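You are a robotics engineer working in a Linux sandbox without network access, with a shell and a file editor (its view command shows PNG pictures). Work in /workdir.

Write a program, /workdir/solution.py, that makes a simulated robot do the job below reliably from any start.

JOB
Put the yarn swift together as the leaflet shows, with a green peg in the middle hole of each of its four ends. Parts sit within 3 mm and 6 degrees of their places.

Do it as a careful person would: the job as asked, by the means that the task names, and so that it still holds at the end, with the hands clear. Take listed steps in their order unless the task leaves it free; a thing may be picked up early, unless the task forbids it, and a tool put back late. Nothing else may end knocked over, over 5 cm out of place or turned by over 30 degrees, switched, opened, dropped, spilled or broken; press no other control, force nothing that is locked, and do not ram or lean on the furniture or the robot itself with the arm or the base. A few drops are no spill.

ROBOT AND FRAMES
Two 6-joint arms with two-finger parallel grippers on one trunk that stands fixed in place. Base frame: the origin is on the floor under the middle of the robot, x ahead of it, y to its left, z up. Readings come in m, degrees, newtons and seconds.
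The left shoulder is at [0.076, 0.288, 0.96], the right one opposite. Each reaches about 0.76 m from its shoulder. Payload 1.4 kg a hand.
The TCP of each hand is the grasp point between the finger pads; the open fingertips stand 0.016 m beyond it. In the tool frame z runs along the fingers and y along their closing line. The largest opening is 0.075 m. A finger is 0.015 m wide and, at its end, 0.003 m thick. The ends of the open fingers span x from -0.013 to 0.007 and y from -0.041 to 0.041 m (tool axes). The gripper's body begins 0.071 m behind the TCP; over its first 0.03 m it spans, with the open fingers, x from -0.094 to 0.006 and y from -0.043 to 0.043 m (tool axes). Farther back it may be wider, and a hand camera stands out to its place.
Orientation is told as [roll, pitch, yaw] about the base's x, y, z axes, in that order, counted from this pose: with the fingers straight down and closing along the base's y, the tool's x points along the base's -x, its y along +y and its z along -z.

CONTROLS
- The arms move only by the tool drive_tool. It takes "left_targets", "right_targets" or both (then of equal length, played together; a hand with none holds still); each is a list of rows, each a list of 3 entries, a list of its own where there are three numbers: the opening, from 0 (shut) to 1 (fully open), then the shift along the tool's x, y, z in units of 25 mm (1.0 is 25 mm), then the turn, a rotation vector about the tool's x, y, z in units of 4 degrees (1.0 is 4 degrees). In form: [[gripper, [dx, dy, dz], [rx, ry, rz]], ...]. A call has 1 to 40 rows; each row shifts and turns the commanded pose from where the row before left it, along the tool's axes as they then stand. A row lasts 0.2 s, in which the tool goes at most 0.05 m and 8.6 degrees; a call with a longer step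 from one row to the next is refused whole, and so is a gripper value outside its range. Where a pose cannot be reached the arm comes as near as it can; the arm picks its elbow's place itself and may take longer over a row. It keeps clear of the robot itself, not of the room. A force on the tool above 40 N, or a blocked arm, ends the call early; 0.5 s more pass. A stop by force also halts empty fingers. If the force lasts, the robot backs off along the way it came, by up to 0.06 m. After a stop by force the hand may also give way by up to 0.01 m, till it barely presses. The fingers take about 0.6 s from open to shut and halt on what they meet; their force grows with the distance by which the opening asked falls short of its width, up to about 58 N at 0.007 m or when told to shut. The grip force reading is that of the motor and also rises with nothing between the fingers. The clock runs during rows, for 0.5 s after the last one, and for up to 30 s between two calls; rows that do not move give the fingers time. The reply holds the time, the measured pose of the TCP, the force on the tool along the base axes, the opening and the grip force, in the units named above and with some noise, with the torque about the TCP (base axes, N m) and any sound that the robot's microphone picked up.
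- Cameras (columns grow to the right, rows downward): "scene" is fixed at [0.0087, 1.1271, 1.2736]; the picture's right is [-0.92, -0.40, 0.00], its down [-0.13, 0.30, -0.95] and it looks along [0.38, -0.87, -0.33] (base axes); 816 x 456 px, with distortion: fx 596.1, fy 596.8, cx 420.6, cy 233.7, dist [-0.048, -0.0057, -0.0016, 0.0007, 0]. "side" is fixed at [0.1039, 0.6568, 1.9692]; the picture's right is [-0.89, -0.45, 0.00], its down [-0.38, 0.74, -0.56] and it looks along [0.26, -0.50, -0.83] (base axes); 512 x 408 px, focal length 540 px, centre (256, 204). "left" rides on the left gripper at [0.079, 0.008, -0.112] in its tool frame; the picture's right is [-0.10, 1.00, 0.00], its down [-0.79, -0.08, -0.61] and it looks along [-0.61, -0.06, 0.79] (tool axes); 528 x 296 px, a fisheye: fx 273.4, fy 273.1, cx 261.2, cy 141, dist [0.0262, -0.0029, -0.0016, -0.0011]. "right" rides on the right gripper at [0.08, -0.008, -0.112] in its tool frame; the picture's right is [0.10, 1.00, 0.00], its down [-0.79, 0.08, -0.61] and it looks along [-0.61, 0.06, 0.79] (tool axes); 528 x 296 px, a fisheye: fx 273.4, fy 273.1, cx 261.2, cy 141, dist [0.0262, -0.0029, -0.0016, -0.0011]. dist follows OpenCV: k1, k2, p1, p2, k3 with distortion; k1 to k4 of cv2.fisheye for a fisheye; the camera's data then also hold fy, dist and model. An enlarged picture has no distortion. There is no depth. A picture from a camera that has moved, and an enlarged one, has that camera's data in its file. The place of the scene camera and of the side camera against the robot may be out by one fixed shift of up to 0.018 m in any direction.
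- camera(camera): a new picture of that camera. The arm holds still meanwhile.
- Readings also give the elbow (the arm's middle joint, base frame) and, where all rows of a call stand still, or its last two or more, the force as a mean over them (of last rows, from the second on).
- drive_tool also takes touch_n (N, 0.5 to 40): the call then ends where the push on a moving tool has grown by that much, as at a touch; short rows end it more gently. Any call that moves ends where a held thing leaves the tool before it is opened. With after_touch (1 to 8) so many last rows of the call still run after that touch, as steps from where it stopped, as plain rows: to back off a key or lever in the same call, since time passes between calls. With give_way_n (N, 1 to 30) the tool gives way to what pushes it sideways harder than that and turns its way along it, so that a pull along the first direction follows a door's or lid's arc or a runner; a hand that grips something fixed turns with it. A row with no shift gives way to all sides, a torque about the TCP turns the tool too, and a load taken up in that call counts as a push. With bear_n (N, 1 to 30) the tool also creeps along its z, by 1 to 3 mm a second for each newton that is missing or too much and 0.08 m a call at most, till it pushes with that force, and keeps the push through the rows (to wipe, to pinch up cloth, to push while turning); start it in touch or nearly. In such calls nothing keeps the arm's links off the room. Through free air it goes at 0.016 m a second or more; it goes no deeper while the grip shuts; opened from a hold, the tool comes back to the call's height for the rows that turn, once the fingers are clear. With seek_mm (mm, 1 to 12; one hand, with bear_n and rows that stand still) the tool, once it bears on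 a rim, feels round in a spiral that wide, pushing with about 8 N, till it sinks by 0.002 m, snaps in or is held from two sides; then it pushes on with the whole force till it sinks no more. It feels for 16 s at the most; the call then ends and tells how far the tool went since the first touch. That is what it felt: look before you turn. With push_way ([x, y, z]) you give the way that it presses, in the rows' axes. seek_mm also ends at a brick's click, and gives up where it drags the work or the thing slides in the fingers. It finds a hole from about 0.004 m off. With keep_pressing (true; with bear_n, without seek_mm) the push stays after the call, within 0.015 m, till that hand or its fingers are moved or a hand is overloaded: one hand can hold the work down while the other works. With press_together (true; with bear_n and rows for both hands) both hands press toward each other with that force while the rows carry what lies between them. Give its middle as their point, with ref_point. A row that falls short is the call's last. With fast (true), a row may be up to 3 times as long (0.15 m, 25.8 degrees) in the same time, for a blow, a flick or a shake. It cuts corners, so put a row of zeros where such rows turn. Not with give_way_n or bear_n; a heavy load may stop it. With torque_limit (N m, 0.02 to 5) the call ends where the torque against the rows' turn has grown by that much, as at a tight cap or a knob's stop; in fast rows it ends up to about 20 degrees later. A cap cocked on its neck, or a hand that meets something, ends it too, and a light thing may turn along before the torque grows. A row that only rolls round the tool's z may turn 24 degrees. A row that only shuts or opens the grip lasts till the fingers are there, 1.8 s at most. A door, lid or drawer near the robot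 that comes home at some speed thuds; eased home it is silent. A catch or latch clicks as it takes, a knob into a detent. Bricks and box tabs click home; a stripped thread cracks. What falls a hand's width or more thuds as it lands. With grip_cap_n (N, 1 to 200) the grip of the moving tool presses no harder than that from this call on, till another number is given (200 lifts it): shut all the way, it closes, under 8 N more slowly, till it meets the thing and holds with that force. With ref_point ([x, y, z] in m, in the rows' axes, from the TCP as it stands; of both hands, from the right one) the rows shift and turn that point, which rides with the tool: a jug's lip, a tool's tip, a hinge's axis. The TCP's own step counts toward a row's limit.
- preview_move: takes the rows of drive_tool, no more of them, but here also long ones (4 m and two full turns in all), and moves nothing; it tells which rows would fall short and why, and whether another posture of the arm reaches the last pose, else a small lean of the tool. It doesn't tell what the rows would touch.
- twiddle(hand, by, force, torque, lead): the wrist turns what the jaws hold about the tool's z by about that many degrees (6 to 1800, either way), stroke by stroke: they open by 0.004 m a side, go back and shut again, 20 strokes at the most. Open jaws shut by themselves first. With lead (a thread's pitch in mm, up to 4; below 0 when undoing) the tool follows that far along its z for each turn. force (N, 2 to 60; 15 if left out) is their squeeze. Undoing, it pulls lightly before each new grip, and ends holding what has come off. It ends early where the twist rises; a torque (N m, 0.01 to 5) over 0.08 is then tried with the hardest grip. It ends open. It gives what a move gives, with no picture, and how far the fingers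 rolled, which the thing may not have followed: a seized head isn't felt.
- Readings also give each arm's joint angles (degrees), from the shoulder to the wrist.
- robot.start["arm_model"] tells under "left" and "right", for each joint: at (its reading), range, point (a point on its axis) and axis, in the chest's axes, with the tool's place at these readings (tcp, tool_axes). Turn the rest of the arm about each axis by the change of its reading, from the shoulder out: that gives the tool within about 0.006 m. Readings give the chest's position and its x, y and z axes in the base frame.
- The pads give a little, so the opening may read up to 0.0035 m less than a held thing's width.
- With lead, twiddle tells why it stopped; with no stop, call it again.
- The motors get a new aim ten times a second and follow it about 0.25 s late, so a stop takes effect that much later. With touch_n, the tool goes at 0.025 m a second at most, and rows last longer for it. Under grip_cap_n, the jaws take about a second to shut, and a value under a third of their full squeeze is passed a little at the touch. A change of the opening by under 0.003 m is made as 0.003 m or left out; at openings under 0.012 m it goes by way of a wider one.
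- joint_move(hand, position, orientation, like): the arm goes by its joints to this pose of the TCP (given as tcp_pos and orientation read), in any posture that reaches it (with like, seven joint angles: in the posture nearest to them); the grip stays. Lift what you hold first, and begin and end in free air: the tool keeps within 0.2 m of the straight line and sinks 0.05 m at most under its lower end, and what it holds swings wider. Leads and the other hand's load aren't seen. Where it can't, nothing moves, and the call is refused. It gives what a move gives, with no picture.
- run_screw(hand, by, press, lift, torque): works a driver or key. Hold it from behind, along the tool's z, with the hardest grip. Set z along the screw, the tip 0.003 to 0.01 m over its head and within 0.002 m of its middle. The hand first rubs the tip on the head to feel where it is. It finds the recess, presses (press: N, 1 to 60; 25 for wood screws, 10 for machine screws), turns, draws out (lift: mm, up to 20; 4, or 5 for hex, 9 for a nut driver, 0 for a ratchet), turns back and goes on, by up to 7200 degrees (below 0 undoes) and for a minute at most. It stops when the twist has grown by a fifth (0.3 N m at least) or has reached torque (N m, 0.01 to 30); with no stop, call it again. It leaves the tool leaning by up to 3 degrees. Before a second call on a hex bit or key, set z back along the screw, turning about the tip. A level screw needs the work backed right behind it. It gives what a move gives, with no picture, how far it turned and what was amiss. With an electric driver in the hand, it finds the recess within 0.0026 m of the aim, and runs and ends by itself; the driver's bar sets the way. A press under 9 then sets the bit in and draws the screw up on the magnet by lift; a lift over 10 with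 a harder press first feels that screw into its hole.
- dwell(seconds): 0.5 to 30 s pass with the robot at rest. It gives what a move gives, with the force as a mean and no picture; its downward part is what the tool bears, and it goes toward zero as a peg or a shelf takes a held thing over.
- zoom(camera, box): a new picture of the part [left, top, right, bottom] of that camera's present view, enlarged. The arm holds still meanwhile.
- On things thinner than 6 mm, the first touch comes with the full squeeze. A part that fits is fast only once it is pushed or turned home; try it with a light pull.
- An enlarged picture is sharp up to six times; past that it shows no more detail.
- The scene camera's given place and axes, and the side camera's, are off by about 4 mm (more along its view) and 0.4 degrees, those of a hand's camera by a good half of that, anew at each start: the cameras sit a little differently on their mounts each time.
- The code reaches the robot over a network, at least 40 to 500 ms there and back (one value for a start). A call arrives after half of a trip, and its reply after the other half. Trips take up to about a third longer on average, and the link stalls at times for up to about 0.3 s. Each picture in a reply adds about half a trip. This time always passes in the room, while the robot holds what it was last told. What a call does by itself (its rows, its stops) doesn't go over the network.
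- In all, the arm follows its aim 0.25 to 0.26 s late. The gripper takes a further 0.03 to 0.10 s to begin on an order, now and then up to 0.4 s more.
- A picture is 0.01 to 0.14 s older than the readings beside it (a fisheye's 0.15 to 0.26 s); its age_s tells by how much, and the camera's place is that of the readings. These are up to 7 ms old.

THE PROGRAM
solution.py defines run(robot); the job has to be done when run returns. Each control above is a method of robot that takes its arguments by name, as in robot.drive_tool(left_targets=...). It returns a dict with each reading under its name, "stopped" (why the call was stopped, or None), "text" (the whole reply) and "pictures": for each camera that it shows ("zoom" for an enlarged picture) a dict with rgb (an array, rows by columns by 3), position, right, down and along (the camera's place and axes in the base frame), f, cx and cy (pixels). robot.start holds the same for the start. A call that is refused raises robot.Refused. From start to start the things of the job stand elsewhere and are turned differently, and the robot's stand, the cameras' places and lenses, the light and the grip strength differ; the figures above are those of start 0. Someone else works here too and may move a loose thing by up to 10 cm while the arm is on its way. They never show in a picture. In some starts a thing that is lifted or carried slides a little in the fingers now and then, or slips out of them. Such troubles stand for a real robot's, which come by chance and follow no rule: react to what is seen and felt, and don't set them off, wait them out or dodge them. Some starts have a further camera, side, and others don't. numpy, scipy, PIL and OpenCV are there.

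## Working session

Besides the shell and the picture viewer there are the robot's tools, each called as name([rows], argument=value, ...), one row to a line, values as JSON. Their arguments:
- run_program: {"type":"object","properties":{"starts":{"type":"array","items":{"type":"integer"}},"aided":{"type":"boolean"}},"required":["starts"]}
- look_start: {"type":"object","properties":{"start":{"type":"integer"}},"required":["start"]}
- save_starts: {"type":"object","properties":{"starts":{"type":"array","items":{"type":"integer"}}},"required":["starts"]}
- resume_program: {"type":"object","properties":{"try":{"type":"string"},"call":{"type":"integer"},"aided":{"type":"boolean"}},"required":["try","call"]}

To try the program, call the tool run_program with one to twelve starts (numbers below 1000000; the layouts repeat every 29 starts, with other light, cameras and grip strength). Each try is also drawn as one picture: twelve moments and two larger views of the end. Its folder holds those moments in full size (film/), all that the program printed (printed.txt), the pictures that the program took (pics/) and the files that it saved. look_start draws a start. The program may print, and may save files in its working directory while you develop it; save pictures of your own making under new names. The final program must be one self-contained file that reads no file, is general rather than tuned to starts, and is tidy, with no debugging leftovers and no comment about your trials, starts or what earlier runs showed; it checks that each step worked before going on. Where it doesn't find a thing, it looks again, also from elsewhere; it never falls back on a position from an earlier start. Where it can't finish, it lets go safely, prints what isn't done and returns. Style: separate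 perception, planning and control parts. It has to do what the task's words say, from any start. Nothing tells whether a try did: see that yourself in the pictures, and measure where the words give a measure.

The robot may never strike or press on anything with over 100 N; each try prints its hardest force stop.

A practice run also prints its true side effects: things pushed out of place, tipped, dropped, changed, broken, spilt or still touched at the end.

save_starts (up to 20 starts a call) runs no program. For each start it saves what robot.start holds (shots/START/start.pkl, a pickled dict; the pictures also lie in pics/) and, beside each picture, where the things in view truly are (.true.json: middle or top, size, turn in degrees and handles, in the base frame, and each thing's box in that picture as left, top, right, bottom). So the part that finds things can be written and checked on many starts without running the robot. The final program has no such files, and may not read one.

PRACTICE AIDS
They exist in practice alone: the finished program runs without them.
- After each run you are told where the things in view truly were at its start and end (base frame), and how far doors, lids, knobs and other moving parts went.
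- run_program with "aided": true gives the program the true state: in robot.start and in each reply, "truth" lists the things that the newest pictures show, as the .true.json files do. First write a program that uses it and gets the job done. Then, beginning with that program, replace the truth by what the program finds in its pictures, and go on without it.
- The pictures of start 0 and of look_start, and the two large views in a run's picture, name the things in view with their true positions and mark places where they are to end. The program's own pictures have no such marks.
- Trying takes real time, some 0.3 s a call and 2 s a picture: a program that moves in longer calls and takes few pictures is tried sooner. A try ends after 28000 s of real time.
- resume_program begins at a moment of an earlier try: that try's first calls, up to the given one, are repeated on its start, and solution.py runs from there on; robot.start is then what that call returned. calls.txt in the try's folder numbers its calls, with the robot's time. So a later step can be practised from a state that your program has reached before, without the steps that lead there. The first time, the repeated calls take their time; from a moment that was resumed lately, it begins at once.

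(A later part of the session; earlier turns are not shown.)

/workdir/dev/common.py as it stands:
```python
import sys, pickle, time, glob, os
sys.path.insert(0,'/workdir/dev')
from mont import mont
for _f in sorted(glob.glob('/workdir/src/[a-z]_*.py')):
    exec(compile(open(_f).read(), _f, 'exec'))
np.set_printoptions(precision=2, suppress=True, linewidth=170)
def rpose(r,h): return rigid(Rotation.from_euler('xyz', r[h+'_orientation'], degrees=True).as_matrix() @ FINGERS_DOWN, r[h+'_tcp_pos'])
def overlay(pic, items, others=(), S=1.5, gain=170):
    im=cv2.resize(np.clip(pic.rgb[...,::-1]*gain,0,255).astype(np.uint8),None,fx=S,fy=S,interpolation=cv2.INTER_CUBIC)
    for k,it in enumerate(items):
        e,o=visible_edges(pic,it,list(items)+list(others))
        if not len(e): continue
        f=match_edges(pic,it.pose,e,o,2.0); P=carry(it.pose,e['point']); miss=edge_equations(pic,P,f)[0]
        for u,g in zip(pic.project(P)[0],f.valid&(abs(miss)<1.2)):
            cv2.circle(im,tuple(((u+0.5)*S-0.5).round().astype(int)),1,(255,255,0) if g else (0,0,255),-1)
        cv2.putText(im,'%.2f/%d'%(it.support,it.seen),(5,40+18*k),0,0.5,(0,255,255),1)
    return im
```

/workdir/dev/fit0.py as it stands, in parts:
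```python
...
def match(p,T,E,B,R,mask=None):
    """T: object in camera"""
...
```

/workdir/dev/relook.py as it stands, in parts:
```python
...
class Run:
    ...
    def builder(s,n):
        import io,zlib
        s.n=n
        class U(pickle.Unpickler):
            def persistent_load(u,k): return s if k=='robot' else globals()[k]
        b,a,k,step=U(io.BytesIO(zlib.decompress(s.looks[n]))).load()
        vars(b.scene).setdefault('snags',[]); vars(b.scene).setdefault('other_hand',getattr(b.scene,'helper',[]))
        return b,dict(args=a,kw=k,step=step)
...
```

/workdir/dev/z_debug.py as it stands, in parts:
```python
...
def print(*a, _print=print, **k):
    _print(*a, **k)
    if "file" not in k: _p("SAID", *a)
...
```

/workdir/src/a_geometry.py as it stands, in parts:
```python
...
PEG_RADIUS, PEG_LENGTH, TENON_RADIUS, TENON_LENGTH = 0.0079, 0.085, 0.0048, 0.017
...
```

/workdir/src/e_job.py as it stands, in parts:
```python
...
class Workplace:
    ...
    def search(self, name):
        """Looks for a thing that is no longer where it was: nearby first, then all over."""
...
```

View /workdir/runs/072_start54/film.png

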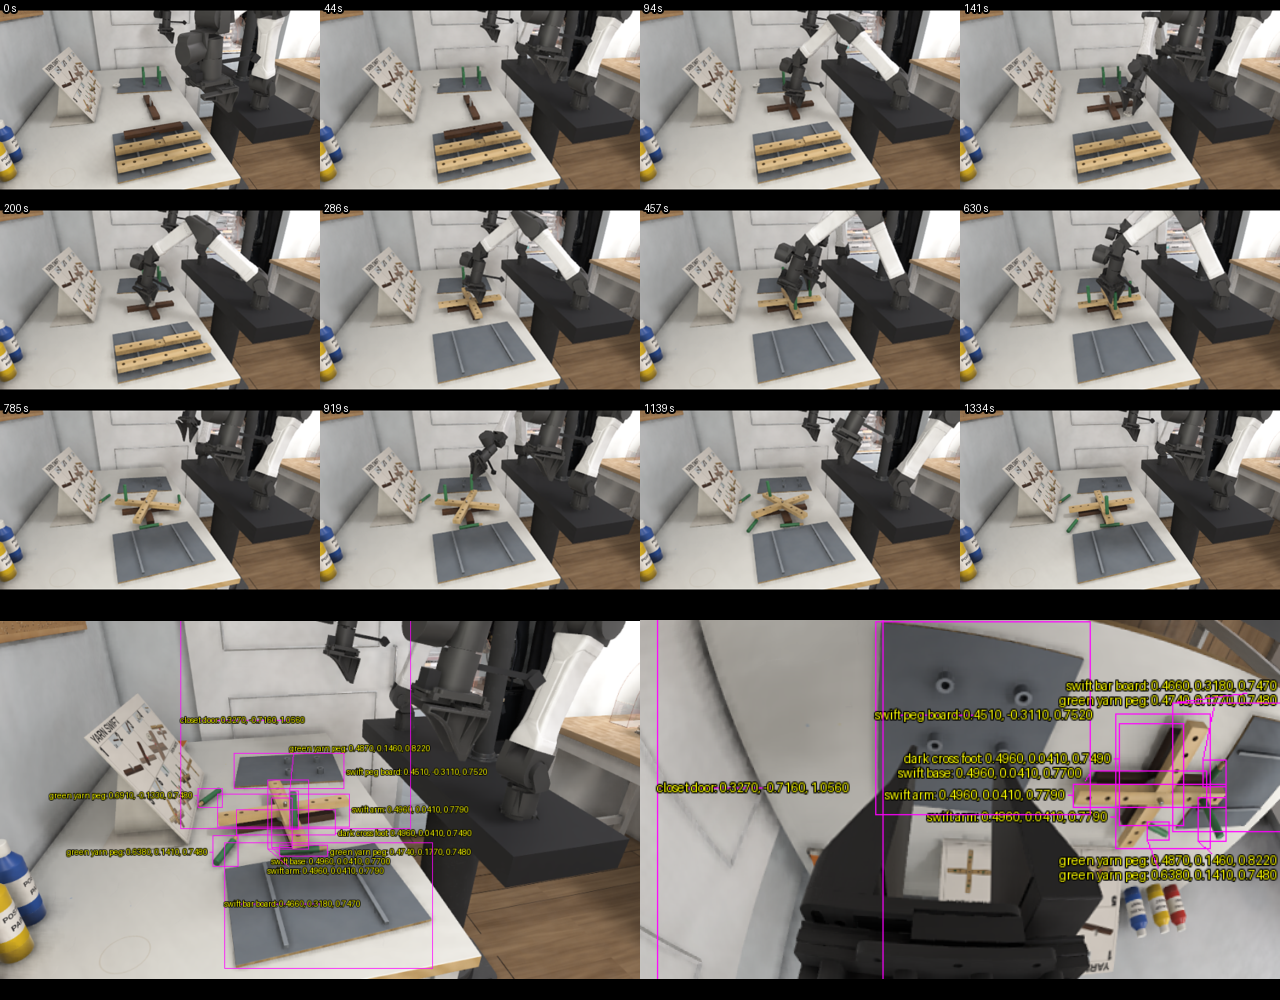

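```bash
cd /workdir; sed -n 372,440p runs/072_start54/trace.txt | cut -c1-175; cat dev/rat.py
```

```text
   > steady left tilt 20 spin 30
TAKE second peg #372 t=604.1 left tilt 20 x0 spins 30 30 cost 0 at [0.450 0.114 0.788]
     jaw 40 -> 39.5
  #375 l ba69 p199 p299 p399 ft99 lo96 up98 W[4 0]
     nudge err[0.6 -1.4 0.6] lag[1.8 -1.3 0.9] F[-1 -0 1] w39.5
  #377 l p299 p399 ft99 lo97 up97 W[4 0]
     nudge err[0.2 -0.2 0.9] lag[1.9 -1.0 0.8] F[-0 1 1] w39.5
  #379 l ba93 p298 p392 ft96 lo97 up99 W[4 1]
     nudge err[0.0 -1.4 0.8] lag[2.3 -1.9 0.3] F[-0 1 0] w39.5
  #381 l ba93 p298 p389 ft97 lo98 up98 W[4 1]
     nudge err[0.6 -1.6 -1.0] lag[2.8 -1.6 -0.1] F[0 -1 1] w39.5
  #383 l ba63 p298 p390 ft96 lo97 up99 W[4 1]
     nudge err[-0.5 -0.8 0.6] lag[3.1 -0.9 1.3] F[2 -1 -1] w39.5
  #385 l ba95 p298 p391 ft98 lo98 up99 W[4 1]
     nudge err[-0.0 -1.0 0.2] lag[3.9 -1.2 1.1] F[-0 0 0] w39.5
  #387 l ba93 p298 p393 ft98 lo98 up98 W[4 2]
     nudge err[1.7 -1.1 0.9] lag[4.6 -1.1 1.2] F[-1 0 1] w39.5
  #389 l ba77 p299 p393 ft93 lo97 up99 W[4 1]
     nudge err[1.7 -1.5 0.9] lag[3.7 -1.3 0.9] F[-2 0 -1] w39.5
  #391 l ba93 p296 p391 ft98 lo97 up99 W[4 1]
     jaw 0 -> 14.3
  #393 l ba70 p295 p389 ft99 lo99 up98 W[4 1] h1.9 m[-0.2 -0.0] l3.7 t0.0 above1.2 hand[-2.5 -0.6 1.3][-0.6 -3.0 0.1] dt[0.04 0.03]
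     nudge err[-0.3 -1.0 1.9] lag[1.3 -1.2 1.8] F[4 2 1] w14.6
  #396 r ba89 p198 p498 ft84 lo98 up94 W[4 -0] h42.1 m[-1.5 0.4] l0.4 t0.0 above41.9 dt[0.10 0.03]
   > plug_in
  #397 r ba96 p199 p496 ft96 lo99 up98 W[4 -0] h41.8 m[-1.8 0.4] l0.5 t0.0 above41.8 dt[0.17 0.27]
     nudge err[-0.1 1.4 -0.5] lag[2.2 0.8 0.7] F[0 -1 1] w14.6
  #399 r ba62 p198 p488 ft95 lo99 up99 W[3 1] h22.9 m[0.7 -0.6] l0.4 t0.0 above22.8 dt[0.20 0.16]
     nudge err[0.6 0.0 -1.4] lag[2.2 -0.2 1.1] F[-1 0 -0] w14.6
  #401 r ba77 p199 p487 ft99 lo99 up98 W[4 -0] h17.9 m[0.1 0.8] l0.1 t0.0 above17.8 dt[0.17 0.34]
     nudge err[-1.0 0.4 -0.0] lag[1.7 -0.0 2.4] F[-1 0 -0] w14.6
  #403 r ba77 p199 p491 ft96 lo99 up98 W[4 -0] h18.8 m[-1.0 0.6] l0.2 t0.0 above19.0 dt[0.34 0.33]
     nudge err[2.4 0.9 3.2] lag[2.8 -0.4 2.4] F[-2 -1 -1] w14.6
  #405 r ba99 p199 p489 ft96 lo99 up98 W[5 -0] h21.2 m[3.4 0.3] l0.4 t0.0 above21.3 dt[0.30 0.33]
     nudge err[-0.9 0.3 -0.9] lag[0.6 -1.0 -0.0] F[1 1 0] w14.6
  #407 r ba91 p199 p493 ft96 lo99 up99 W[4 0] h17.4 m[-1.5 -1.1] l1.9 t0.0 above17.5 hand[0.1 -0.7 -2.7][-0.3 2.9 -0.0] dt[0.30 0.25]
     nudge err[-0.4 0.6 -0.2] lag[1.4 -1.0 0.8] F[3 1 0] w14.6
  #409 r ba85 p199 p494 ft96 lo99 up95 W[4 1] h18.5 m[0.2 -0.1] l0.3 t0.0 above18.7 hand[0.1 -0.7 -2.6][-0.4 2.8 -0.0] dt[0.35 0.27]
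     nudge err[-0.9 -0.3 -0.5] lag[1.4 -1.2 1.3] F[-1 -1 -1] w14.6
  #411 r ba81 p199 p494 ft96 lo99 up95 W[4 1] h15.3 m[-0.9 -0.7] l0.2 t0.0 above15.6 hand[-0.0 -0.7 -2.6][-0.4 2.9 -0.0] dt[0.38 0.27]
     nudge err[0.2 -0.6 0.7] lag[2.2 -0.8 1.8] F[-0 1 -0] w14.6
  #413 r ba81 p199 p495 ft88 lo99 up97 W[4 0] h14.9 m[0.3 -0.6] l0.1 t0.0 above15.3 hand[0.0 -0.7 -2.6][-0.4 2.9 -0.0] dt[0.40 0.40]
     nudge err[0.1 -0.2 0.8] lag[2.1 -0.3 1.1] F[0 0 0] w14.6
  #415 r ba83 p197 p496 ft95 lo98 up88 W[4 -0] h12.7 m[-0.0 -0.1] l0.2 t0.0 above13.0 hand[-0.1 -0.7 -2.6][-0.4 2.9 -0.0] dt[0.37 0.29]
     nudge err[-0.3 0.4 -0.4] lag[1.8 0.1 0.4] F[0 1 -0] w14.6
  #417 r ba81 p199 p499 ft90 lo99 up97 W[5 -0] h9.2 m[0.2 -0.2] l0.2 t0.0 above9.5 hand[-0.1 -0.7 -2.5][-0.5 2.8 -0.0] dt[0.38 0.21]
     nudge err[-0.2 0.1 0.1] lag[2.1 -0.3 0.9] F[-0 0 0] w14.6
  #419 r ba92 p199 p499 ft94 lo96 up99 W[5 -0] h6.4 m[0.4 -0.1] l0.2 t0.0 above6.6 hand[-0.1 -0.7 -2.5][-0.5 2.8 -0.0] dt[0.37 0.20]
     nudge err[0.2 0.4 0.6] lag[2.4 -0.2 0.7] F[-1 -0 0] w14.6
  #421 r ba98 p199 p499 ft99 lo99 up97 W[5 -1] h4.0 m[0.3 0.1] l0.5 t0.0 above4.5 hand[-0.2 -0.7 -2.5][-0.4 2.9 -0.0] dt[0.41 0.23]
     nudge err[-1.2 1.5 0.3] lag[1.8 0.3 -0.1] F[-4 -2 2] w14.6
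  #423 r ba82 p199 p494 ft99 lo99 up99 W[5 -0] h1.9 m[0.4 0.0] l0.3 t0.0 above2.3 hand[-0.1 -0.7 -2.5][-0.5 2.7 -0.0] dt[0.46 0.25]
   > let_go
     jaw 40 -> 39.5
   > ease_off
  #426 l p299 p382 ft99 lo98 up99 W[3 -2] h3.7 m[-0.1 -0.1] l3.6 t0.0 above3.0 hand[-2.7 -0.0 3.7][-0.1 -3.1 0.1] dt[0.05 -0.14]
     nudge err[1.4 -0.7 1.5] lag[2.4 -0.6 0.9] F[-0 -0 1] w14.6
  #428 l p294 ft96 lo99 up96 W[4 -0] h3.4 m[0.1 0.2] l1.7 t0.0 above2.8 dt[-0.03 0.78] spin2.5
     nudge err[-0.3 -1.4 0.4] lag[1.8 -0.9 -0.2] F[-1 -0 0] w10.9
  #430 l ba66 p298 ft86 lo97 W[5 1] h-0.6 m[0.1 -0.2] l1.2 t0.0 above-1.2 dt[0.12 9.00] spin2.0
   > let_go
     jaw 40 -> 40.0
  #434 r p199 W[6 -11] spin2.0
  #437 r  spin2.0
  #438 r ba78 p199 ft84 lo90 up94 W[5 0] spin-32.9 SWIFT[0.458 0.028]y-87
  #440 r ba73 p199 ft90 lo89 up95 W[5 -1] spin-33.0
  #442 r ba96 ft97 lo95 up94 W[4 -1] spin-33.0
   > lose fourth peg [406.5 -63.9 788.0]
   > search fourth peg
"""rat.py START from to : compact view of the swift's true state per call, beside the trace"""
from relook import *
import re
R=Run(folder_of(sys.argv[1])); tr={}
pend=[]
for line in open(R.folder+'/trace.txt'):
    m=re.match(r'  #(\d+) ',line)
    if m:
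        h=re.search(r' h-?\d.*',line); tr[int(m[1])]=(' '.join(pend),h[0][:60] if h else ''); pend=[]
    elif re.match(r' +(>|stir|press|jaw)|STEP|TAKE|SAID',line): pend.append(' '.join(line.split()[:3]).replace('> ',''))
for n in range(int(sys.argv[2]),min(int(sys.argv[3]),len(R.calls))+1):
    c=R.calls[n-1]; T=R.truth(n)
    b=[t for t in T if t['name'].endswith('base')]
    if not b: continue
    b=b[0]; o=np.array(b['centre'])
    arms=[t for t in T if t['name'].endswith('swift arm')]
    pegs=[t for t in T if 'yarn peg' in t['name'] and np.linalg.norm((t['centre']-o)[:2])<0.2]
    pegs.sort(key=lambda t:np.arctan2(*(t['centre']-o)[1::-1]))
    F=c[2].get('left_force') if 'left_targets' in c[1] else c[2].get('right_force') if 'right_targets' in c[1] else None
    print(n,c[0][0],'%6s'%(c[2].get('time_s') or ''),'b%d,%d'%tuple(np.round(o[:2]*1000)),' '.join('a%d/%d/%d'%(round(t['centre'][2]*1000)-779,t['yaw'],min(t['tilt'],180-t['tilt'])) for t in arms),
       ' '.join('p%d/%d/%d'%(round(t['centre'][2]*1000)-822,t['yaw'],t['tilt']) for t in pegs), *tr.get(n,''))
```

```bash
cd /workdir/dev; python3 rat.py s54 389 434 | cut -c1-190; python3 relook.py s54 391 393 426 428 430 | tail -12 | cut -c1-200; sed -n '/^def grips_for/,/^def [a-z_]*(/p' ../src/c_planning.py
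```

```text
391 ['base', 'cross foot', 'lower arm', 'second peg', 'third peg', 'upper arm'] 2 0.93/61 0.96/228 0.91/222 0.98/86 0.97/188 1.00/210 1.00/9 | 0.93/61 0.96/228 0.91/222 0.98/86 0.97/188 1.00/210
393 ['base', 'cross foot', 'lower arm', 'second peg', 'third peg', 'upper arm'] 6 0.81/106 | 0.83/105 | 0.83/104 | 0.94/105 | 0.78/83 0.95/105 0.91/222 0.99/114 0.99/251 0.98/246 1.00/8 | 0.70/83 0.95
426 ['cross foot', 'lower arm', 'second peg', 'third peg', 'upper arm'] 5 0.83/104 | 0.83/103 | 1.00/101 | 0.53/81 1.00/101 0.84/221 1.00/110 0.98/249 0.99/240 1.00/10 | 1.00/101 0.82/221 1.00/110 0.9
428 ['cross foot', 'lower arm', 'second peg', 'upper arm'] 4 0.94/103 | 0.70/92 0.94/103 0.33/219 0.96/110 0.98/255 0.96/249 1.00/9 | 0.50/91 0.94/103 0.96/112 0.99/255 0.96/251 | 0.94/103 0.96/111 0.
430 ['base', 'cross foot', 'lower arm', 'second peg'] 12 0.12/99 | 1.00/111 | 0.51/90 0.53/113 0.00/7 0.56/270 0.09/264 0.06/211 | 0.65/102 0.92/112 1.00/8 0.98/275 0.13/248 0.22/186 | 0.66/102 0.98/1
def grips_for(shape):
    """The grips that suit a part."""
    around = tuple(range(0, 360, 15))
    if shape is DISC:
        return [Grip(grip_at(-0.012 * np.sin(np.radians(tilt)) - 0.002, -0.0035, tilt), 2 * DISC_RADIUS, 0.066,
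                     0.01, around, (tilt / 12)**2, fine=tilt < 30) for tilt in (5, 15, 22, 28, 35, 42, 47)]
    if shape is SEATED_PEG:
        return [Grip(grip_at(0.0, PEG_LENGTH - depth, tilt), 2 * PEG_RADIUS, 0.04, depth, around,
                     ((tilt - 15) / 10)**2 + 100 * (0.05 - depth))
                for tilt in (10, 20, 28, 35, 42) for depth in (0.05, 0.03)]
    if shape is PEG:    # lying; fingers that lean toward the tenon can stand it up
        return [Grip(inverse(LYING) @ grip_at(x, -0.0055, tilt), 2 * PEG_RADIUS, 0.036, 0.014,
                     tuple(range(0, 360, 10)), abs(tilt + 32) / 10, fine=tilt < -20 and x > 0.06)
                for x in (0.065, 0.025) for tilt in (-32, -25, -10, 5, 20, 28, 35, 42)]
    by_sides = [Grip(grip_at(-offset, -0.0045, tilt), BAR_WIDTH, 0.052, 0.014, (0, 180),
                     ((tilt - 15) / 9)**2 + 700 * (offset - 0.048))
                for tilt in (5, 15, 25, 35) for offset in (0.048, 0.065)]
    by_pin = [Grip(turn("z", swing) @ grip_at(0.0, PIN_TOP - 0.031, tilt), 2 * PIN_RADIUS, 0.036, 0.031, (0, 180),
                   25 + (tilt / 15)**2) for tilt in (30, 42, 52) for swing in range(0, 180, 20)]
    return by_sides + by_pin * (shape is BASE)


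def reach_cost(margin, room=0.0):Traceback (most recent call last):
  File "/workdir/dev/rat.py", line 4, in <module>
    R=Run(folder_of(sys.argv[1])); tr={}
          ~~~~~~~~~^^^^^^^^^^^^^
  File "/workdir/dev/relook.py", line 3, in folder_of
    def folder_of(a): return a if os.path.isdir(a) else sorted(glob.glob(f'/workdir/runs/*_start{a}'))[-1]
                                                        ~~~~~~~~~~~~~~~~~~~~~~~~~~~~~~~~~~~~~~~~~~~~~~^^^^
IndexError: list index out of range
```

View /workdir/dev/m1.png

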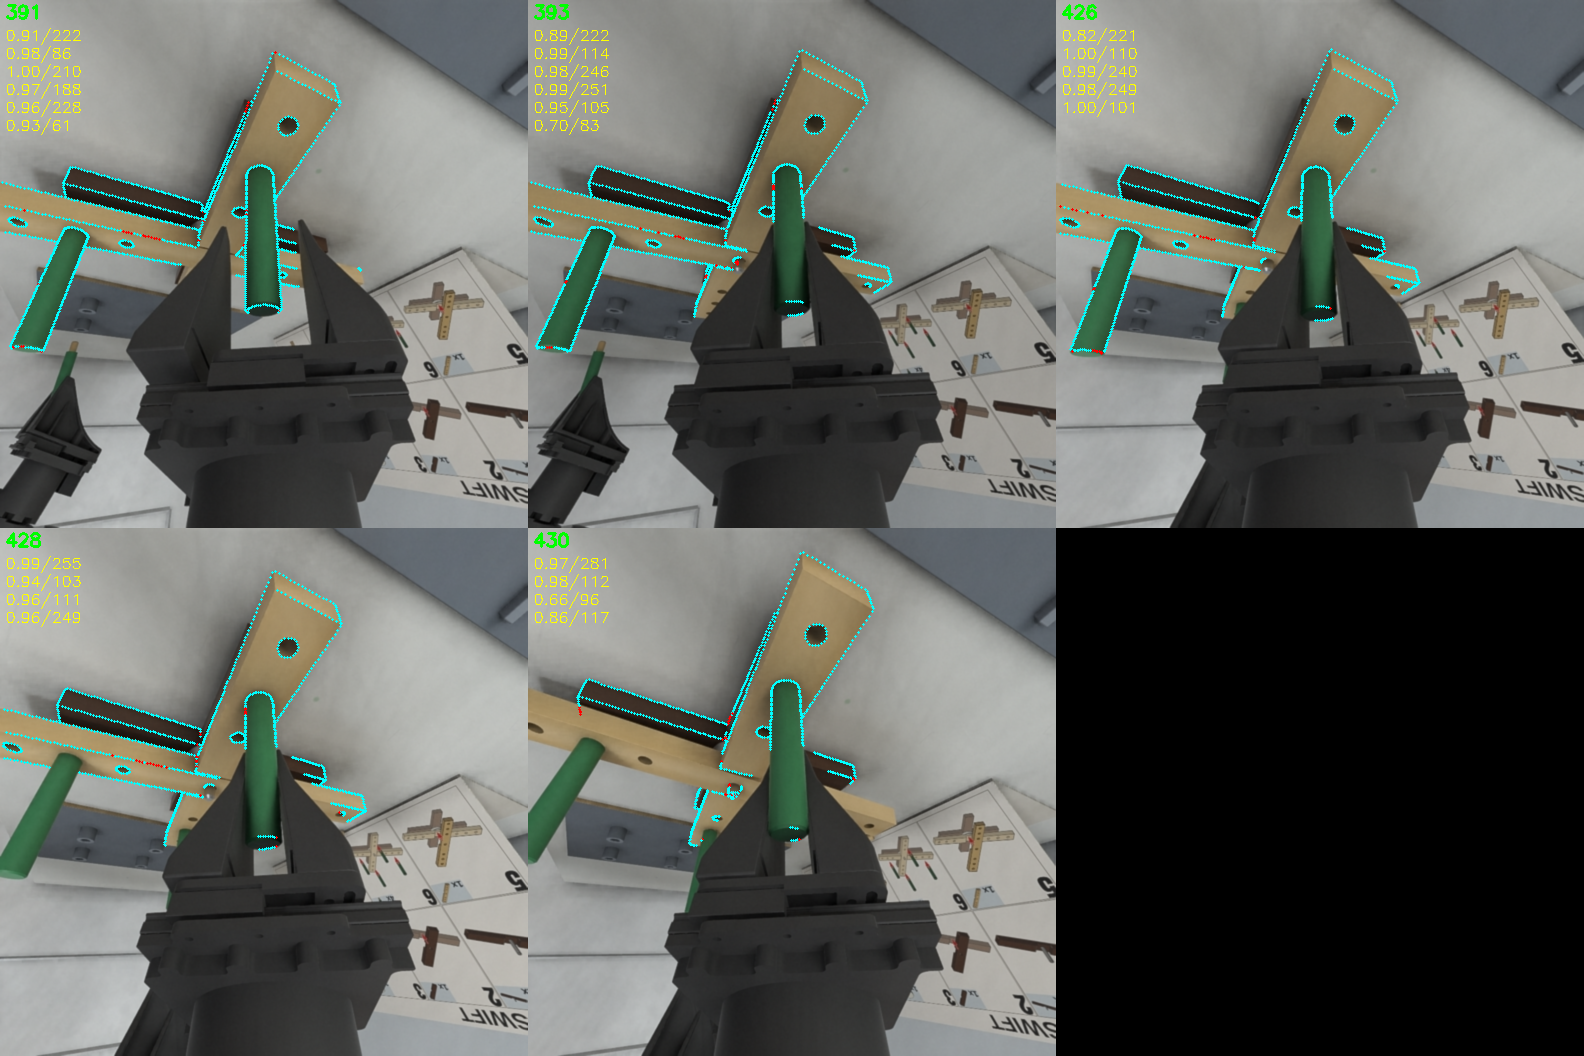

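```bash
cd /workdir; grep -n -i "finger" src/a_geometry.py src/b_perception.py src/c_planning.py | cut -c1-190; sed -n '/^def grip_at/,/^def grips_for/p' src/c_planning.py; cat dev/relook.py | head -60
```

```text
src/a_geometry.py:24:FINGERS_DOWN = np.diag([-1.0, 1.0, -1.0])
src/a_geometry.py:79:    """A tool frame whose fingers lean from straight down toward +x by tilt."""
src/a_geometry.py:80:    return turn("y", -tilt) @ rigid(FINGERS_DOWN)
src/a_geometry.py:133:    return forearm, wrist, wrist @ turn("x", roll) @ turn("z", spin) @ rigid(FINGERS_DOWN, TCP_FROM_WRIST)
src/a_geometry.py:142:    hand = poses[..., :3, :3] @ FINGERS_DOWN
src/a_geometry.py:228:# A finger's cross-sections along the tool's z: (z, rear x, front x, thickness).
src/a_geometry.py:229:FINGER_SECTIONS = [(0.016, -0.013, 0.005, 0.003), (0.0, -0.022, 0.006, 0.007),
src/a_geometry.py:244:                 for z, rear, front, thick in FINGER_SECTIONS]
src/a_geometry.py:250:    """Points on the fingers, and on the palm, wrist and camera, in the tool frame."""
src/a_geometry.py:251:    z, rear, front, thick = np.array(FINGER_SECTIONS[::-1]).T
src/a_geometry.py:252:    fingers = [(x, sign * (opening / 2 + y), height)
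src/a_geometry.py:259:    return np.array(fingers), np.array(list(palm) + list(camera))
src/b_perception.py:5:GRIPPER_GREY = 0.25     # the fingers' brightness where the table's is 1
src/b_perception.py:73:        """Gains that make the grey fingers neutral and the brightest wide grey surface 1."""
src/b_perception.py:74:        fingers = raw[cv2.erode(gripper, np.ones((25, 25), np.uint8)) > 0]
src/b_perception.py:75:        fingers = fingers[fingers[:, 1] <= np.percentile(fingers[:, 1], 70)]
src/b_perception.py:76:        gains = GRIPPER_GREY / np.median(fingers, axis=0)
src/b_perception.py:457:        self.snags = []     # where fingertips were held up on their way to a part
src/b_perception.py:714:        """The guess at a held part, allowing for it to have pivoted, slid or been centred between the fingers."""
src/c_planning.py:21:    opening: float      # of the fingers on the way to the part and away from it
src/c_planning.py:22:    depth: float        # how far the fingertips reach down past the part's top
src/c_planning.py:40:    """How one hand draws a part over the table with its shut fingertips."""
src/c_planning.py:46:def on_fingertips(tool):
src/c_planning.py:47:    """The tool's pose, shifted so that the lowest corner of the fingertips is at the origin."""
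src/c_planning.py:48:    z, rear, front, _ = FINGER_SECTIONS[0]
src/c_planning.py:53:    """The tool pose whose lowest fingertip corner is at this height."""
src/c_planning.py:54:    return shift(x, 0, tip_height + on_fingertips(pointing(tilt))[2, 3]) @ pointing(tilt)
src/c_planning.py:67:    if shape is PEG:    # lying; fingers that lean toward the tenon can stand it up
src/c_planning.py:85:    fingers, body = (carry(tool, points) for points in gripper_points(opening))
src/c_planning.py:87:    floor = min(min(points[:, 2].min() - TABLE, nearest_gap(points, boards) - 0.0022) for points in (fingers, body))
src/c_planning.py:88:    gap = min(nearest_gap(fingers, others), nearest_gap(body, others) - 0.005, 10 * floor)
src/c_planning.py:151:    """The cost of shutting the fingers on a seated peg along its arm.
src/c_planning.py:153:    The arm can turn to meet fingers that shut across it; along it, they can only jolt the whole swift.
src/c_planning.py:236:    """How to draw a flat part nearer to an arm, best with a corner of the fingertips in its bore; or None."""
src/c_planning.py:252:    attitudes = [on_fingertips(pointing(tilt) @ turn("z", spin))
def grip_at(x, tip_height, tilt):
    """The tool pose whose lowest fingertip corner is at this height."""
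    return shift(x, 0, tip_height + on_fingertips(pointing(tilt))[2, 3]) @ pointing(tilt)


def grips_for(shape):
"""relook.py RUN call[:fit] ... : repeats these looks with the present source from the recorded state; overlays them"""
from common import *
def folder_of(a): return a if os.path.isdir(a) else sorted(glob.glob(f'/workdir/runs/*_start{a}'))[-1]
class Run:
    def __init__(s,folder):
        s.folder=folder; D=pickle.load(open(folder+'/rec.pkl','rb')); s.start,s.calls,s.looks=D['start'],D['calls'],D['looks']
        files=sorted(glob.glob(folder+'/pics/*_zoom.png'),key=lambda f:int(os.path.basename(f).split('_')[0]))
        s.files=dict(zip([n+1 for n,c in enumerate(s.calls) if c[0]=='zoom'][::-1],files[::-1]))
    def zoom(s,**k):
        r=dict(s.calls[s.n-1][2]); r['pictures']={'zoom':dict(r['pictures']['zoom'],rgb=cv2.imread(s.files[s.n])[...,::-1])}; return r
    def builder(s,n):
        import io,zlib
        s.n=n
        class U(pickle.Unpickler):
            def persistent_load(u,k): return s if k=='robot' else globals()[k]
        b,a,k,step=U(io.BytesIO(zlib.decompress(s.looks[n]))).load()
        vars(b.scene).setdefault('snags',[]); vars(b.scene).setdefault('other_hand',getattr(b.scene,'helper',[]))
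        return b,dict(args=a,kw=k,step=step)
    def look(s,n,**over):
        """(builder, seen, fits, picture)"""
        b,L=s.builder(n); G=fit.__globals__; inner=G['fit']; fits=[]; pics=[]
        def spy(picture,items,others=()):
            r=inner(picture,items,others); fits.append((picture,items,others,r)); return r
        G['fit']=spy; take=b.hand.picture; b.hand.picture=lambda *a:(pics.append(take(*a)),pics[0])[1]
        try: seen=b.look(*L['args'],**{**L['kw'],**over})
        finally: G['fit']=inner
        return b,seen,fits,pics[0].moved(b.hand.pose@inverse(pics[0].tool))
    def truth(s,n): return s.calls[n-1][2].get('truth') or []
if __name__=='__main__':
    ims=[]; R=None
    for a in sys.argv[1:]:
        if a.startswith('s') or a.startswith('runs'): R=Run(folder_of(a[1:] if a[0]=='s' else a)); continue
        n=int(a.split(':')[0]); b,seen,fits,q=R.look(n)
        print(n,sorted(seen),len(fits),' | '.join(' '.join('%.2f/%d'%(i.support,i.seen) for i in f[3][1]) for f in fits[-6:]))
        if ':' in a:
            p,items,others,(q,res)=fits[int(a.split(':')[1])]; im=overlay(q,res,others,S=1)
        else: im=overlay(q,[b.scene.things[k] for k in seen],[v for k,v in b.scene.things.items() if k not in seen and v.shape is not BOARD],S=1)
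        cv2.putText(im,a,(5,18),0,0.6,(0,255,0),2); ims.append(im)
    mont(ims,'/workdir/dev/m1.png',min(3,len(ims)))
```

```bash
cd /workdir/dev; cat > t111.py <<'E'
"""peg grips: where the peg's axis lay between the pads before the grip and afterwards"""
from relook import *
import re
rows=[]
for f in sorted(sum([glob.glob('/workdir/runs/'+p+'_start*') for p in sys.argv[1].split(',')],[])):
    if not os.path.exists(f+'/rec.pkl'): continue
    R=Run(f); lines=open(f+'/trace.txt').read().splitlines(); helper=False; last=None; state=None
    for i,line in enumerate(lines):
        if 'RIG' in line or 'SAID The yarn' in line: break
        if line.startswith('TAKE'):
            state='take' if ' peg ' in line and ' x0 ' in line else None; helper='> steady' in lines[i-1]
            if state: tilt=int(re.search(r'tilt (\d+)',line)[1]); side=line.split()[5]; name=' '.join(line.split()[1:3])
        m=re.match(r'\s+#(\d+) [lr] ',line)
        if state=='take' and 'jaw 0' in line: state='gripped'; w=float(line.split()[-1]); pre=last
        if m and state=='gripped':
            state=None; n=int(m[1])
            nxt=[k for k in sorted(R.looks) if k>n]
            try: b0,_=R.builder(n); b1,_=R.builder(nxt[0])
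            except Exception as e: continue
            l0=b0.load; l1=b1.load if b1.load and b1.load.name==name else b1.helper and b1.helper[1]
            if not l0 or not l1: continue
            def ax(p):
                a=p[:3,2]; o=p[:3,3]; return 1000*(o[0]-o[2]*a[0]/a[2])*abs(a[2]), np.degrees(np.arctan2(-a[0],-a[2])), 1000*(o+PEG_LENGTH*a)[2]
            x0,t0,z0=ax(l0.pose); x1,t1,z1=ax(l1.pose)
            rows.append((f[-12:],n,side,helper,tilt,x0,t0,x1,t1,z0,w))
        if m: last=int(m[1])
pickle.dump(rows,open('grips.pkl','wb'))
for helper in (True,False):
    G=[r for r in rows if r[3]==helper]; print('helper' if helper else 'worker',len(G))
    a=np.array([r[4:] for r in G]); print(' x0 pct',np.percentile(a[:,1],[0,5,25,50,75,95,100]).round(1),' dx',np.percentile(a[:,3]-a[:,1],[0,5,25,50,75,95,100]).round(1),' dtilt',np.percentile(a[:,4]-a[:,2],[0,5,25,50,75,95,100]).round(1))
    for r in sorted(G,key=lambda r:-abs(r[8]-r[6]))[:14]: print('  ',r[0],r[1],r[2],'tilt',r[4],'x0 %.1f t0 %.1f -> x1 %.1f t1 %.1f top %.0f w %.1f'%r[5:])
E
time python3 t111.py 060,065,067,071,072
```

```text
helper 103
 x0 pct [-2.4 -1.1 -0.3  0.7  1.1  2.5  3.4]  dx [-0.5 -0.4 -0.2 -0.1 -0.   0.2  2.1]  dtilt [-3.3 -2.2 -0.7 -0.4 -0.1  0.1  0.4]
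   /071_start54 359 left tilt 20 x0 0.7 t0 19.7 -> x1 2.8 t1 16.4 top -31 w 14.6
   /072_start54 393 left tilt 20 x0 3.1 t0 20.2 -> x1 5.2 t1 17.0 top -32 w 14.3
   067_start216 287 left tilt 35 x0 2.1 t0 35.9 -> x1 3.9 t1 33.3 top -28 w 14.8
   072_start106 230 left tilt 35 x0 0.9 t0 35.7 -> x1 0.9 t1 33.2 top -28 w 14.6
   /072_start48 223 left tilt 35 x0 -0.4 t0 34.8 -> x1 -0.5 t1 32.4 top -29 w 14.9
   /071_start52 322 left tilt 35 x0 -0.9 t0 35.6 -> x1 -1.0 t1 33.4 top -27 w 14.5
   /072_start80 260 left tilt 42 x0 0.8 t0 41.8 -> x1 0.6 t1 40.2 top -27 w 14.5
   /071_start57 311 left tilt 42 x0 0.3 t0 41.4 -> x1 0.1 t1 39.8 top -26 w 14.4
   067_start211 202 left tilt 42 x0 -0.7 t0 42.0 -> x1 -0.9 t1 40.4 top -26 w 14.3
   /071_start24 263 left tilt 42 x0 0.0 t0 42.3 -> x1 -0.2 t1 40.7 top -25 w 14.6
   067_start214 388 left tilt 42 x0 0.8 t0 41.6 -> x1 0.6 t1 40.1 top -27 w 14.9
   /071_start51 221 left tilt 42 x0 2.6 t0 42.1 -> x1 2.5 t1 40.6 top -10 w 14.2
   /072_start54 318 left tilt 42 x0 0.5 t0 41.8 -> x1 0.3 t1 40.3 top -26 w 14.6
   /072_start79 303 left tilt 42 x0 2.2 t0 41.9 -> x1 2.0 t1 40.6 top -26 w 14.6
worker 60
 x0 pct [-2.3 -1.1 -0.6  0.   0.8  1.8  2.9]  dx [-3.8 -0.6 -0.3 -0.2 -0.1  0.   1.5]  dtilt [-1.5 -1.2 -0.2  0.1  0.2  0.7  1.8]
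   /071_start53 215 right tilt 28 x0 -0.6 t0 27.5 -> x1 -2.7 t1 29.3 top -31 w 14.8
   060_start159 180 left tilt 35 x0 2.9 t0 34.8 -> x1 2.4 t1 33.3 top -29 w 14.6
   060_start185 241 right tilt 35 x0 1.0 t0 34.8 -> x1 0.7 t1 33.3 top -29 w 14.4
   /071_start51 173 right tilt 28 x0 -0.7 t0 27.8 -> x1 -2.8 t1 29.1 top -30 w 14.5
   /072_start81 229 right tilt 35 x0 1.0 t0 34.7 -> x1 0.6 t1 33.4 top -30 w 14.6
   065_start188 200 left tilt 35 x0 1.8 t0 35.5 -> x1 1.4 t1 34.3 top -26 w 14.6
   /072_start54 652 left tilt 42 x0 1.8 t0 41.8 -> x1 -2.0 t1 41.0 top -28 w 14.0
   /071_start52 215 right tilt 35 x0 1.8 t0 34.7 -> x1 1.6 t1 33.9 top -28 w 14.5
   067_start214 255 right tilt 35 x0 -2.3 t0 35.9 -> x1 -2.6 t1 36.7 top -26 w 14.9
   /072_start85 141 right tilt 20 x0 -0.7 t0 20.0 -> x1 0.8 t1 19.3 top -29 w 14.7
   065_start205 173 left tilt 28 x0 0.3 t0 27.9 -> x1 0.0 t1 27.2 top -31 w 14.9
   /071_start54 176 right tilt 35 x0 -0.3 t0 35.2 -> x1 -0.7 t1 35.9 top -28 w 14.6
   067_start210 178 right tilt 28 x0 0.3 t0 27.9 -> x1 0.1 t1 28.4 top -29 w 14.6
   /071_start82 213 right tilt 35 x0 0.8 t0 34.9 -> x1 0.5 t1 34.4 top -28 w 14.5
real	0m2.001s
user	0m1.938s
sys	0m0.196s
```

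```bash
cd /workdir; sed -n 1,135p src/b_perception.py; sed -n 222,262p src/a_geometry.py
```

```text
# ======================================================================================
# Perception
# ======================================================================================

GRIPPER_GREY = 0.25     # the fingers' brightness where the table's is 1
SURE_SUPPORT, FARTHEST_VIEW = 0.76, 0.85    # what it takes to believe in a thing at first sight
NEAR_VIEW = 0.55        # from within which a thing's place is told well
MAP_STEP = 0.002
MAP_X, MAP_Y = np.arange(0.15, 0.95, MAP_STEP), np.arange(-0.75, 0.75, MAP_STEP)


def ramp(values, zero, one):
    return np.clip((values - zero) / (one - zero), 0, 1)


def likeness(rgb, colour):
    """How much each white-balanced pixel looks like the colour class, from 0 to 1."""
    logs = np.log(np.maximum(rgb, 0) + 0.01)
    red, blue, light = logs[..., 0] - logs[..., 1], logs[..., 2] - logs[..., 1], rgb[..., 1]
    if colour == WOOD:
        return ramp(blue, -0.1, -0.25) * ramp(red, -0.1, 0.03) * ramp(red + 0.35 * blue, 0.2, 0.12) \
            * ramp(light, 0.2, 0.35)
    if colour == DARK:
        return ramp(red, 0.05, 0.18) * ramp(red + 0.35 * blue, 0.04, 0.11) * ramp(light, 0.8, 0.55)
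    if colour == GREEN:
        return ramp(red, -0.15, -0.35) * ramp(blue, -0.03, -0.15)
    if colour == SHADED:
        return np.maximum(likeness(rgb, GREEN), ramp(light, 0.34, 0.24))
    if colour == SLATE:
        return ramp(blue - red, -0.2, -0.05) * ramp(red, -0.35, -0.2) * ramp(light, 0.8, 0.6)
    grey = ramp(np.hypot(red, blue), 0.22, 0.12)
    return grey * ramp(light, 0.25, 0.5) if colour == WHITE else grey * ramp(light, 1.0, 0.5)


def likenesses(rgb, colours):
    """The likeness of each column of pixels to its own colour class."""
    like = np.zeros(rgb.shape[:2])
    for colour in set(colours):
        like[:, colours == colour] = likeness(rgb[:, colours == colour], colour)
    return like


def whiteness(rgb):
    """Like the white class, but only where it is well lit."""
    return likeness(rgb, WHITE) * ramp(rgb[..., 1], 0.55, 0.9)


def camera_pose(shot):
    axes = np.array([shot["right"], shot["down"], shot["along"]]).T
    left, _, right = np.linalg.svd(axes)
    return rigid(left @ right, shot["position"])


class Picture:
    """An enlarged, distortion-free picture of a hand camera, placed in the room."""

    def __init__(self, shot, mount, tool, doubt, opening, gains=None):
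        self.tool, self.pose, self.doubt = tool, tool @ mount, doubt
        self.focal, self.centre = shot["f"], np.array([shot["cx"], shot["cy"]]) - 0.5
        raw = cv2.GaussianBlur(shot["rgb"].astype(np.float32), (0, 0), 0.6)
        self.size = np.array(raw.shape[1::-1])
        gripper = np.zeros(raw.shape[:2], np.uint8)
        for hull in gripper_hulls(opening):
            outline = np.clip(self.project(carry(tool, hull))[0], -1e5, 1e5)
            cv2.fillConvexPoly(gripper, cv2.convexHull(outline.round().astype(np.int32)), 1)
        self.gains = self._white_balance(raw, gripper) if gains is None else gains
        self.rgb = raw * self.gains
        margin = 2 * int(0.012 * self.focal) + 1
        self.clear = 1.0 - cv2.dilate(gripper, np.ones((margin, margin), np.uint8)).astype(np.float32)

    @staticmethod
    def _white_balance(raw, gripper):
        """Gains that make the grey fingers neutral and the brightest wide grey surface 1."""
        fingers = raw[cv2.erode(gripper, np.ones((25, 25), np.uint8)) > 0]
        fingers = fingers[fingers[:, 1] <= np.percentile(fingers[:, 1], 70)]
        gains = GRIPPER_GREY / np.median(fingers, axis=0)
        seen = (raw * gains)[(gripper == 0) & (whiteness(raw * gains) > 0.5)]
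        if len(seen) > 0.1 * gripper.size:
            gains = gains / np.percentile(seen[:, 1], 70)
        return gains.astype(np.float32)

    @property
    def eye(self):
        return self.pose[:3, 3]

    def moved(self, motion):
        other = copy.copy(self)
        other.tool, other.pose = motion @ self.tool, motion @ self.pose
        return other

    def project(self, points):
        """Pixels and depths of points of the room."""
        local = (points - self.eye) @ self.pose[:3, :3]
        depth = local[..., 2]
        return local[..., :2] / np.maximum(depth, 0.005)[..., None] * self.focal + self.centre, depth

    def remoteness(self, point):
        """How far a point seems to shift over the table for each radian that the camera errs."""
        sight = self.eye - point
        return np.linalg.norm(sight) / max(unit(sight)[2], 0.4)

    def sample(self, image, pixels):
        pixels = pixels.astype(np.float32)
        return cv2.remap(image, pixels[..., 0], pixels[..., 1], cv2.INTER_LINEAR)

    def shows(self, points, border=2.0):
        pixels, depth = self.project(points)
        inside = (depth > 0.02) & np.all((pixels > border) & (pixels < self.size - 1 - border), axis=-1)
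        return inside & (self.sample(self.clear, pixels[None])[0] > 0.99)

    def from_above(self, image, height):
        """The image laid on the level plane at this height, and where the plane is in view."""
        x, y = np.meshgrid(MAP_X, MAP_Y, indexing="ij")
        pixels, depth = self.project(np.stack([x, y, np.full_like(x, height)], axis=-1))
        seen = (self.sample(self.clear, pixels) > 0.99) & (depth > 0.02)
        return self.sample(image.astype(np.float32), pixels), seen.astype(np.float32)


@dataclass
class Item:
    """A part at a pose; spread tells how far it may be from there."""
    shape: Shape
    pose: np.ndarray
    spread: np.ndarray = field(default_factory=lambda: spread(5, 3, 2, 4))
    held: bool = False
    pivot: np.ndarray = field(default_factory=lambda: np.zeros(3))  # the point that it would turn about
    support: float = 0.0    # the share of its outline that the picture bears out
    merit: float = 0.0      # edge points that show plainly around its middle, less those that do not
    seen: int = 0           # outline points in view
    remoteness: float = 0.0     # of the view that it was seen in
    remainder: np.ndarray = None    # the further step, in its own axes, that the picture alone asks for
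    doubt: np.ndarray = None        # the covariance of that step

    @property
    def place(self):
    def sensitivity(self, read):
        """How the tool's true pose changes with each of the errors."""
        pose, steps = self.true_pose(read), np.eye(len(self.errors))
        return np.array([sway_between(pose, self.true_pose(read, 0.01 * step)) / 0.01 for step in steps]).T


# A finger's cross-sections along the tool's z: (z, rear x, front x, thickness).
FINGER_SECTIONS = [(0.016, -0.013, 0.005, 0.003), (0.0, -0.022, 0.006, 0.007),
                   (-0.02, -0.036, 0.006, 0.014), (-0.058, -0.08, 0.006, 0.029),
                   (-0.075, -0.094, 0.006, 0.029)]
PALM = ((-0.094, -0.048, -0.2), (0.006, 0.048, -0.064))


def corners(low, high):
    return np.array(list(itertools.product(*zip(low, high))), float)


def gripper_hulls(opening):
    """Convex pieces of the gripper in the tool frame, each as its corner points."""
    hulls = [corners(*PALM)]
    for sign in (-1, 1):
        rings = [[(x, sign * (opening / 2 + y), z) for x in (rear, front) for y in (0, thick)]
                 for z, rear, front, thick in FINGER_SECTIONS]
        hulls += [np.array(a + b) for a, b in zip(rings, rings[1:])]
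    return hulls


def gripper_points(opening):
    """Points on the fingers, and on the palm, wrist and camera, in the tool frame."""
    z, rear, front, thick = np.array(FINGER_SECTIONS[::-1]).T
    fingers = [(x, sign * (opening / 2 + y), height)
               for height in np.arange(0.016, -0.07, -0.006) for sign in (-1, 1)
               for x in np.linspace(np.interp(height, z, rear), np.interp(height, z, front), 5)
               for y in (0, np.interp(height, z, thick))]
    palm = itertools.product(np.linspace(-0.094, 0.006, 7), np.linspace(-0.048, 0.048, 7),
                             np.linspace(-0.27, -0.064, 10))
    camera = itertools.product(np.linspace(0.02, 0.096, 6), (-0.022, 0, 0.022), (-0.128, -0.112, -0.096))
    return np.array(fingers), np.array(list(palm) + list(camera))


# ======================================================================================
```

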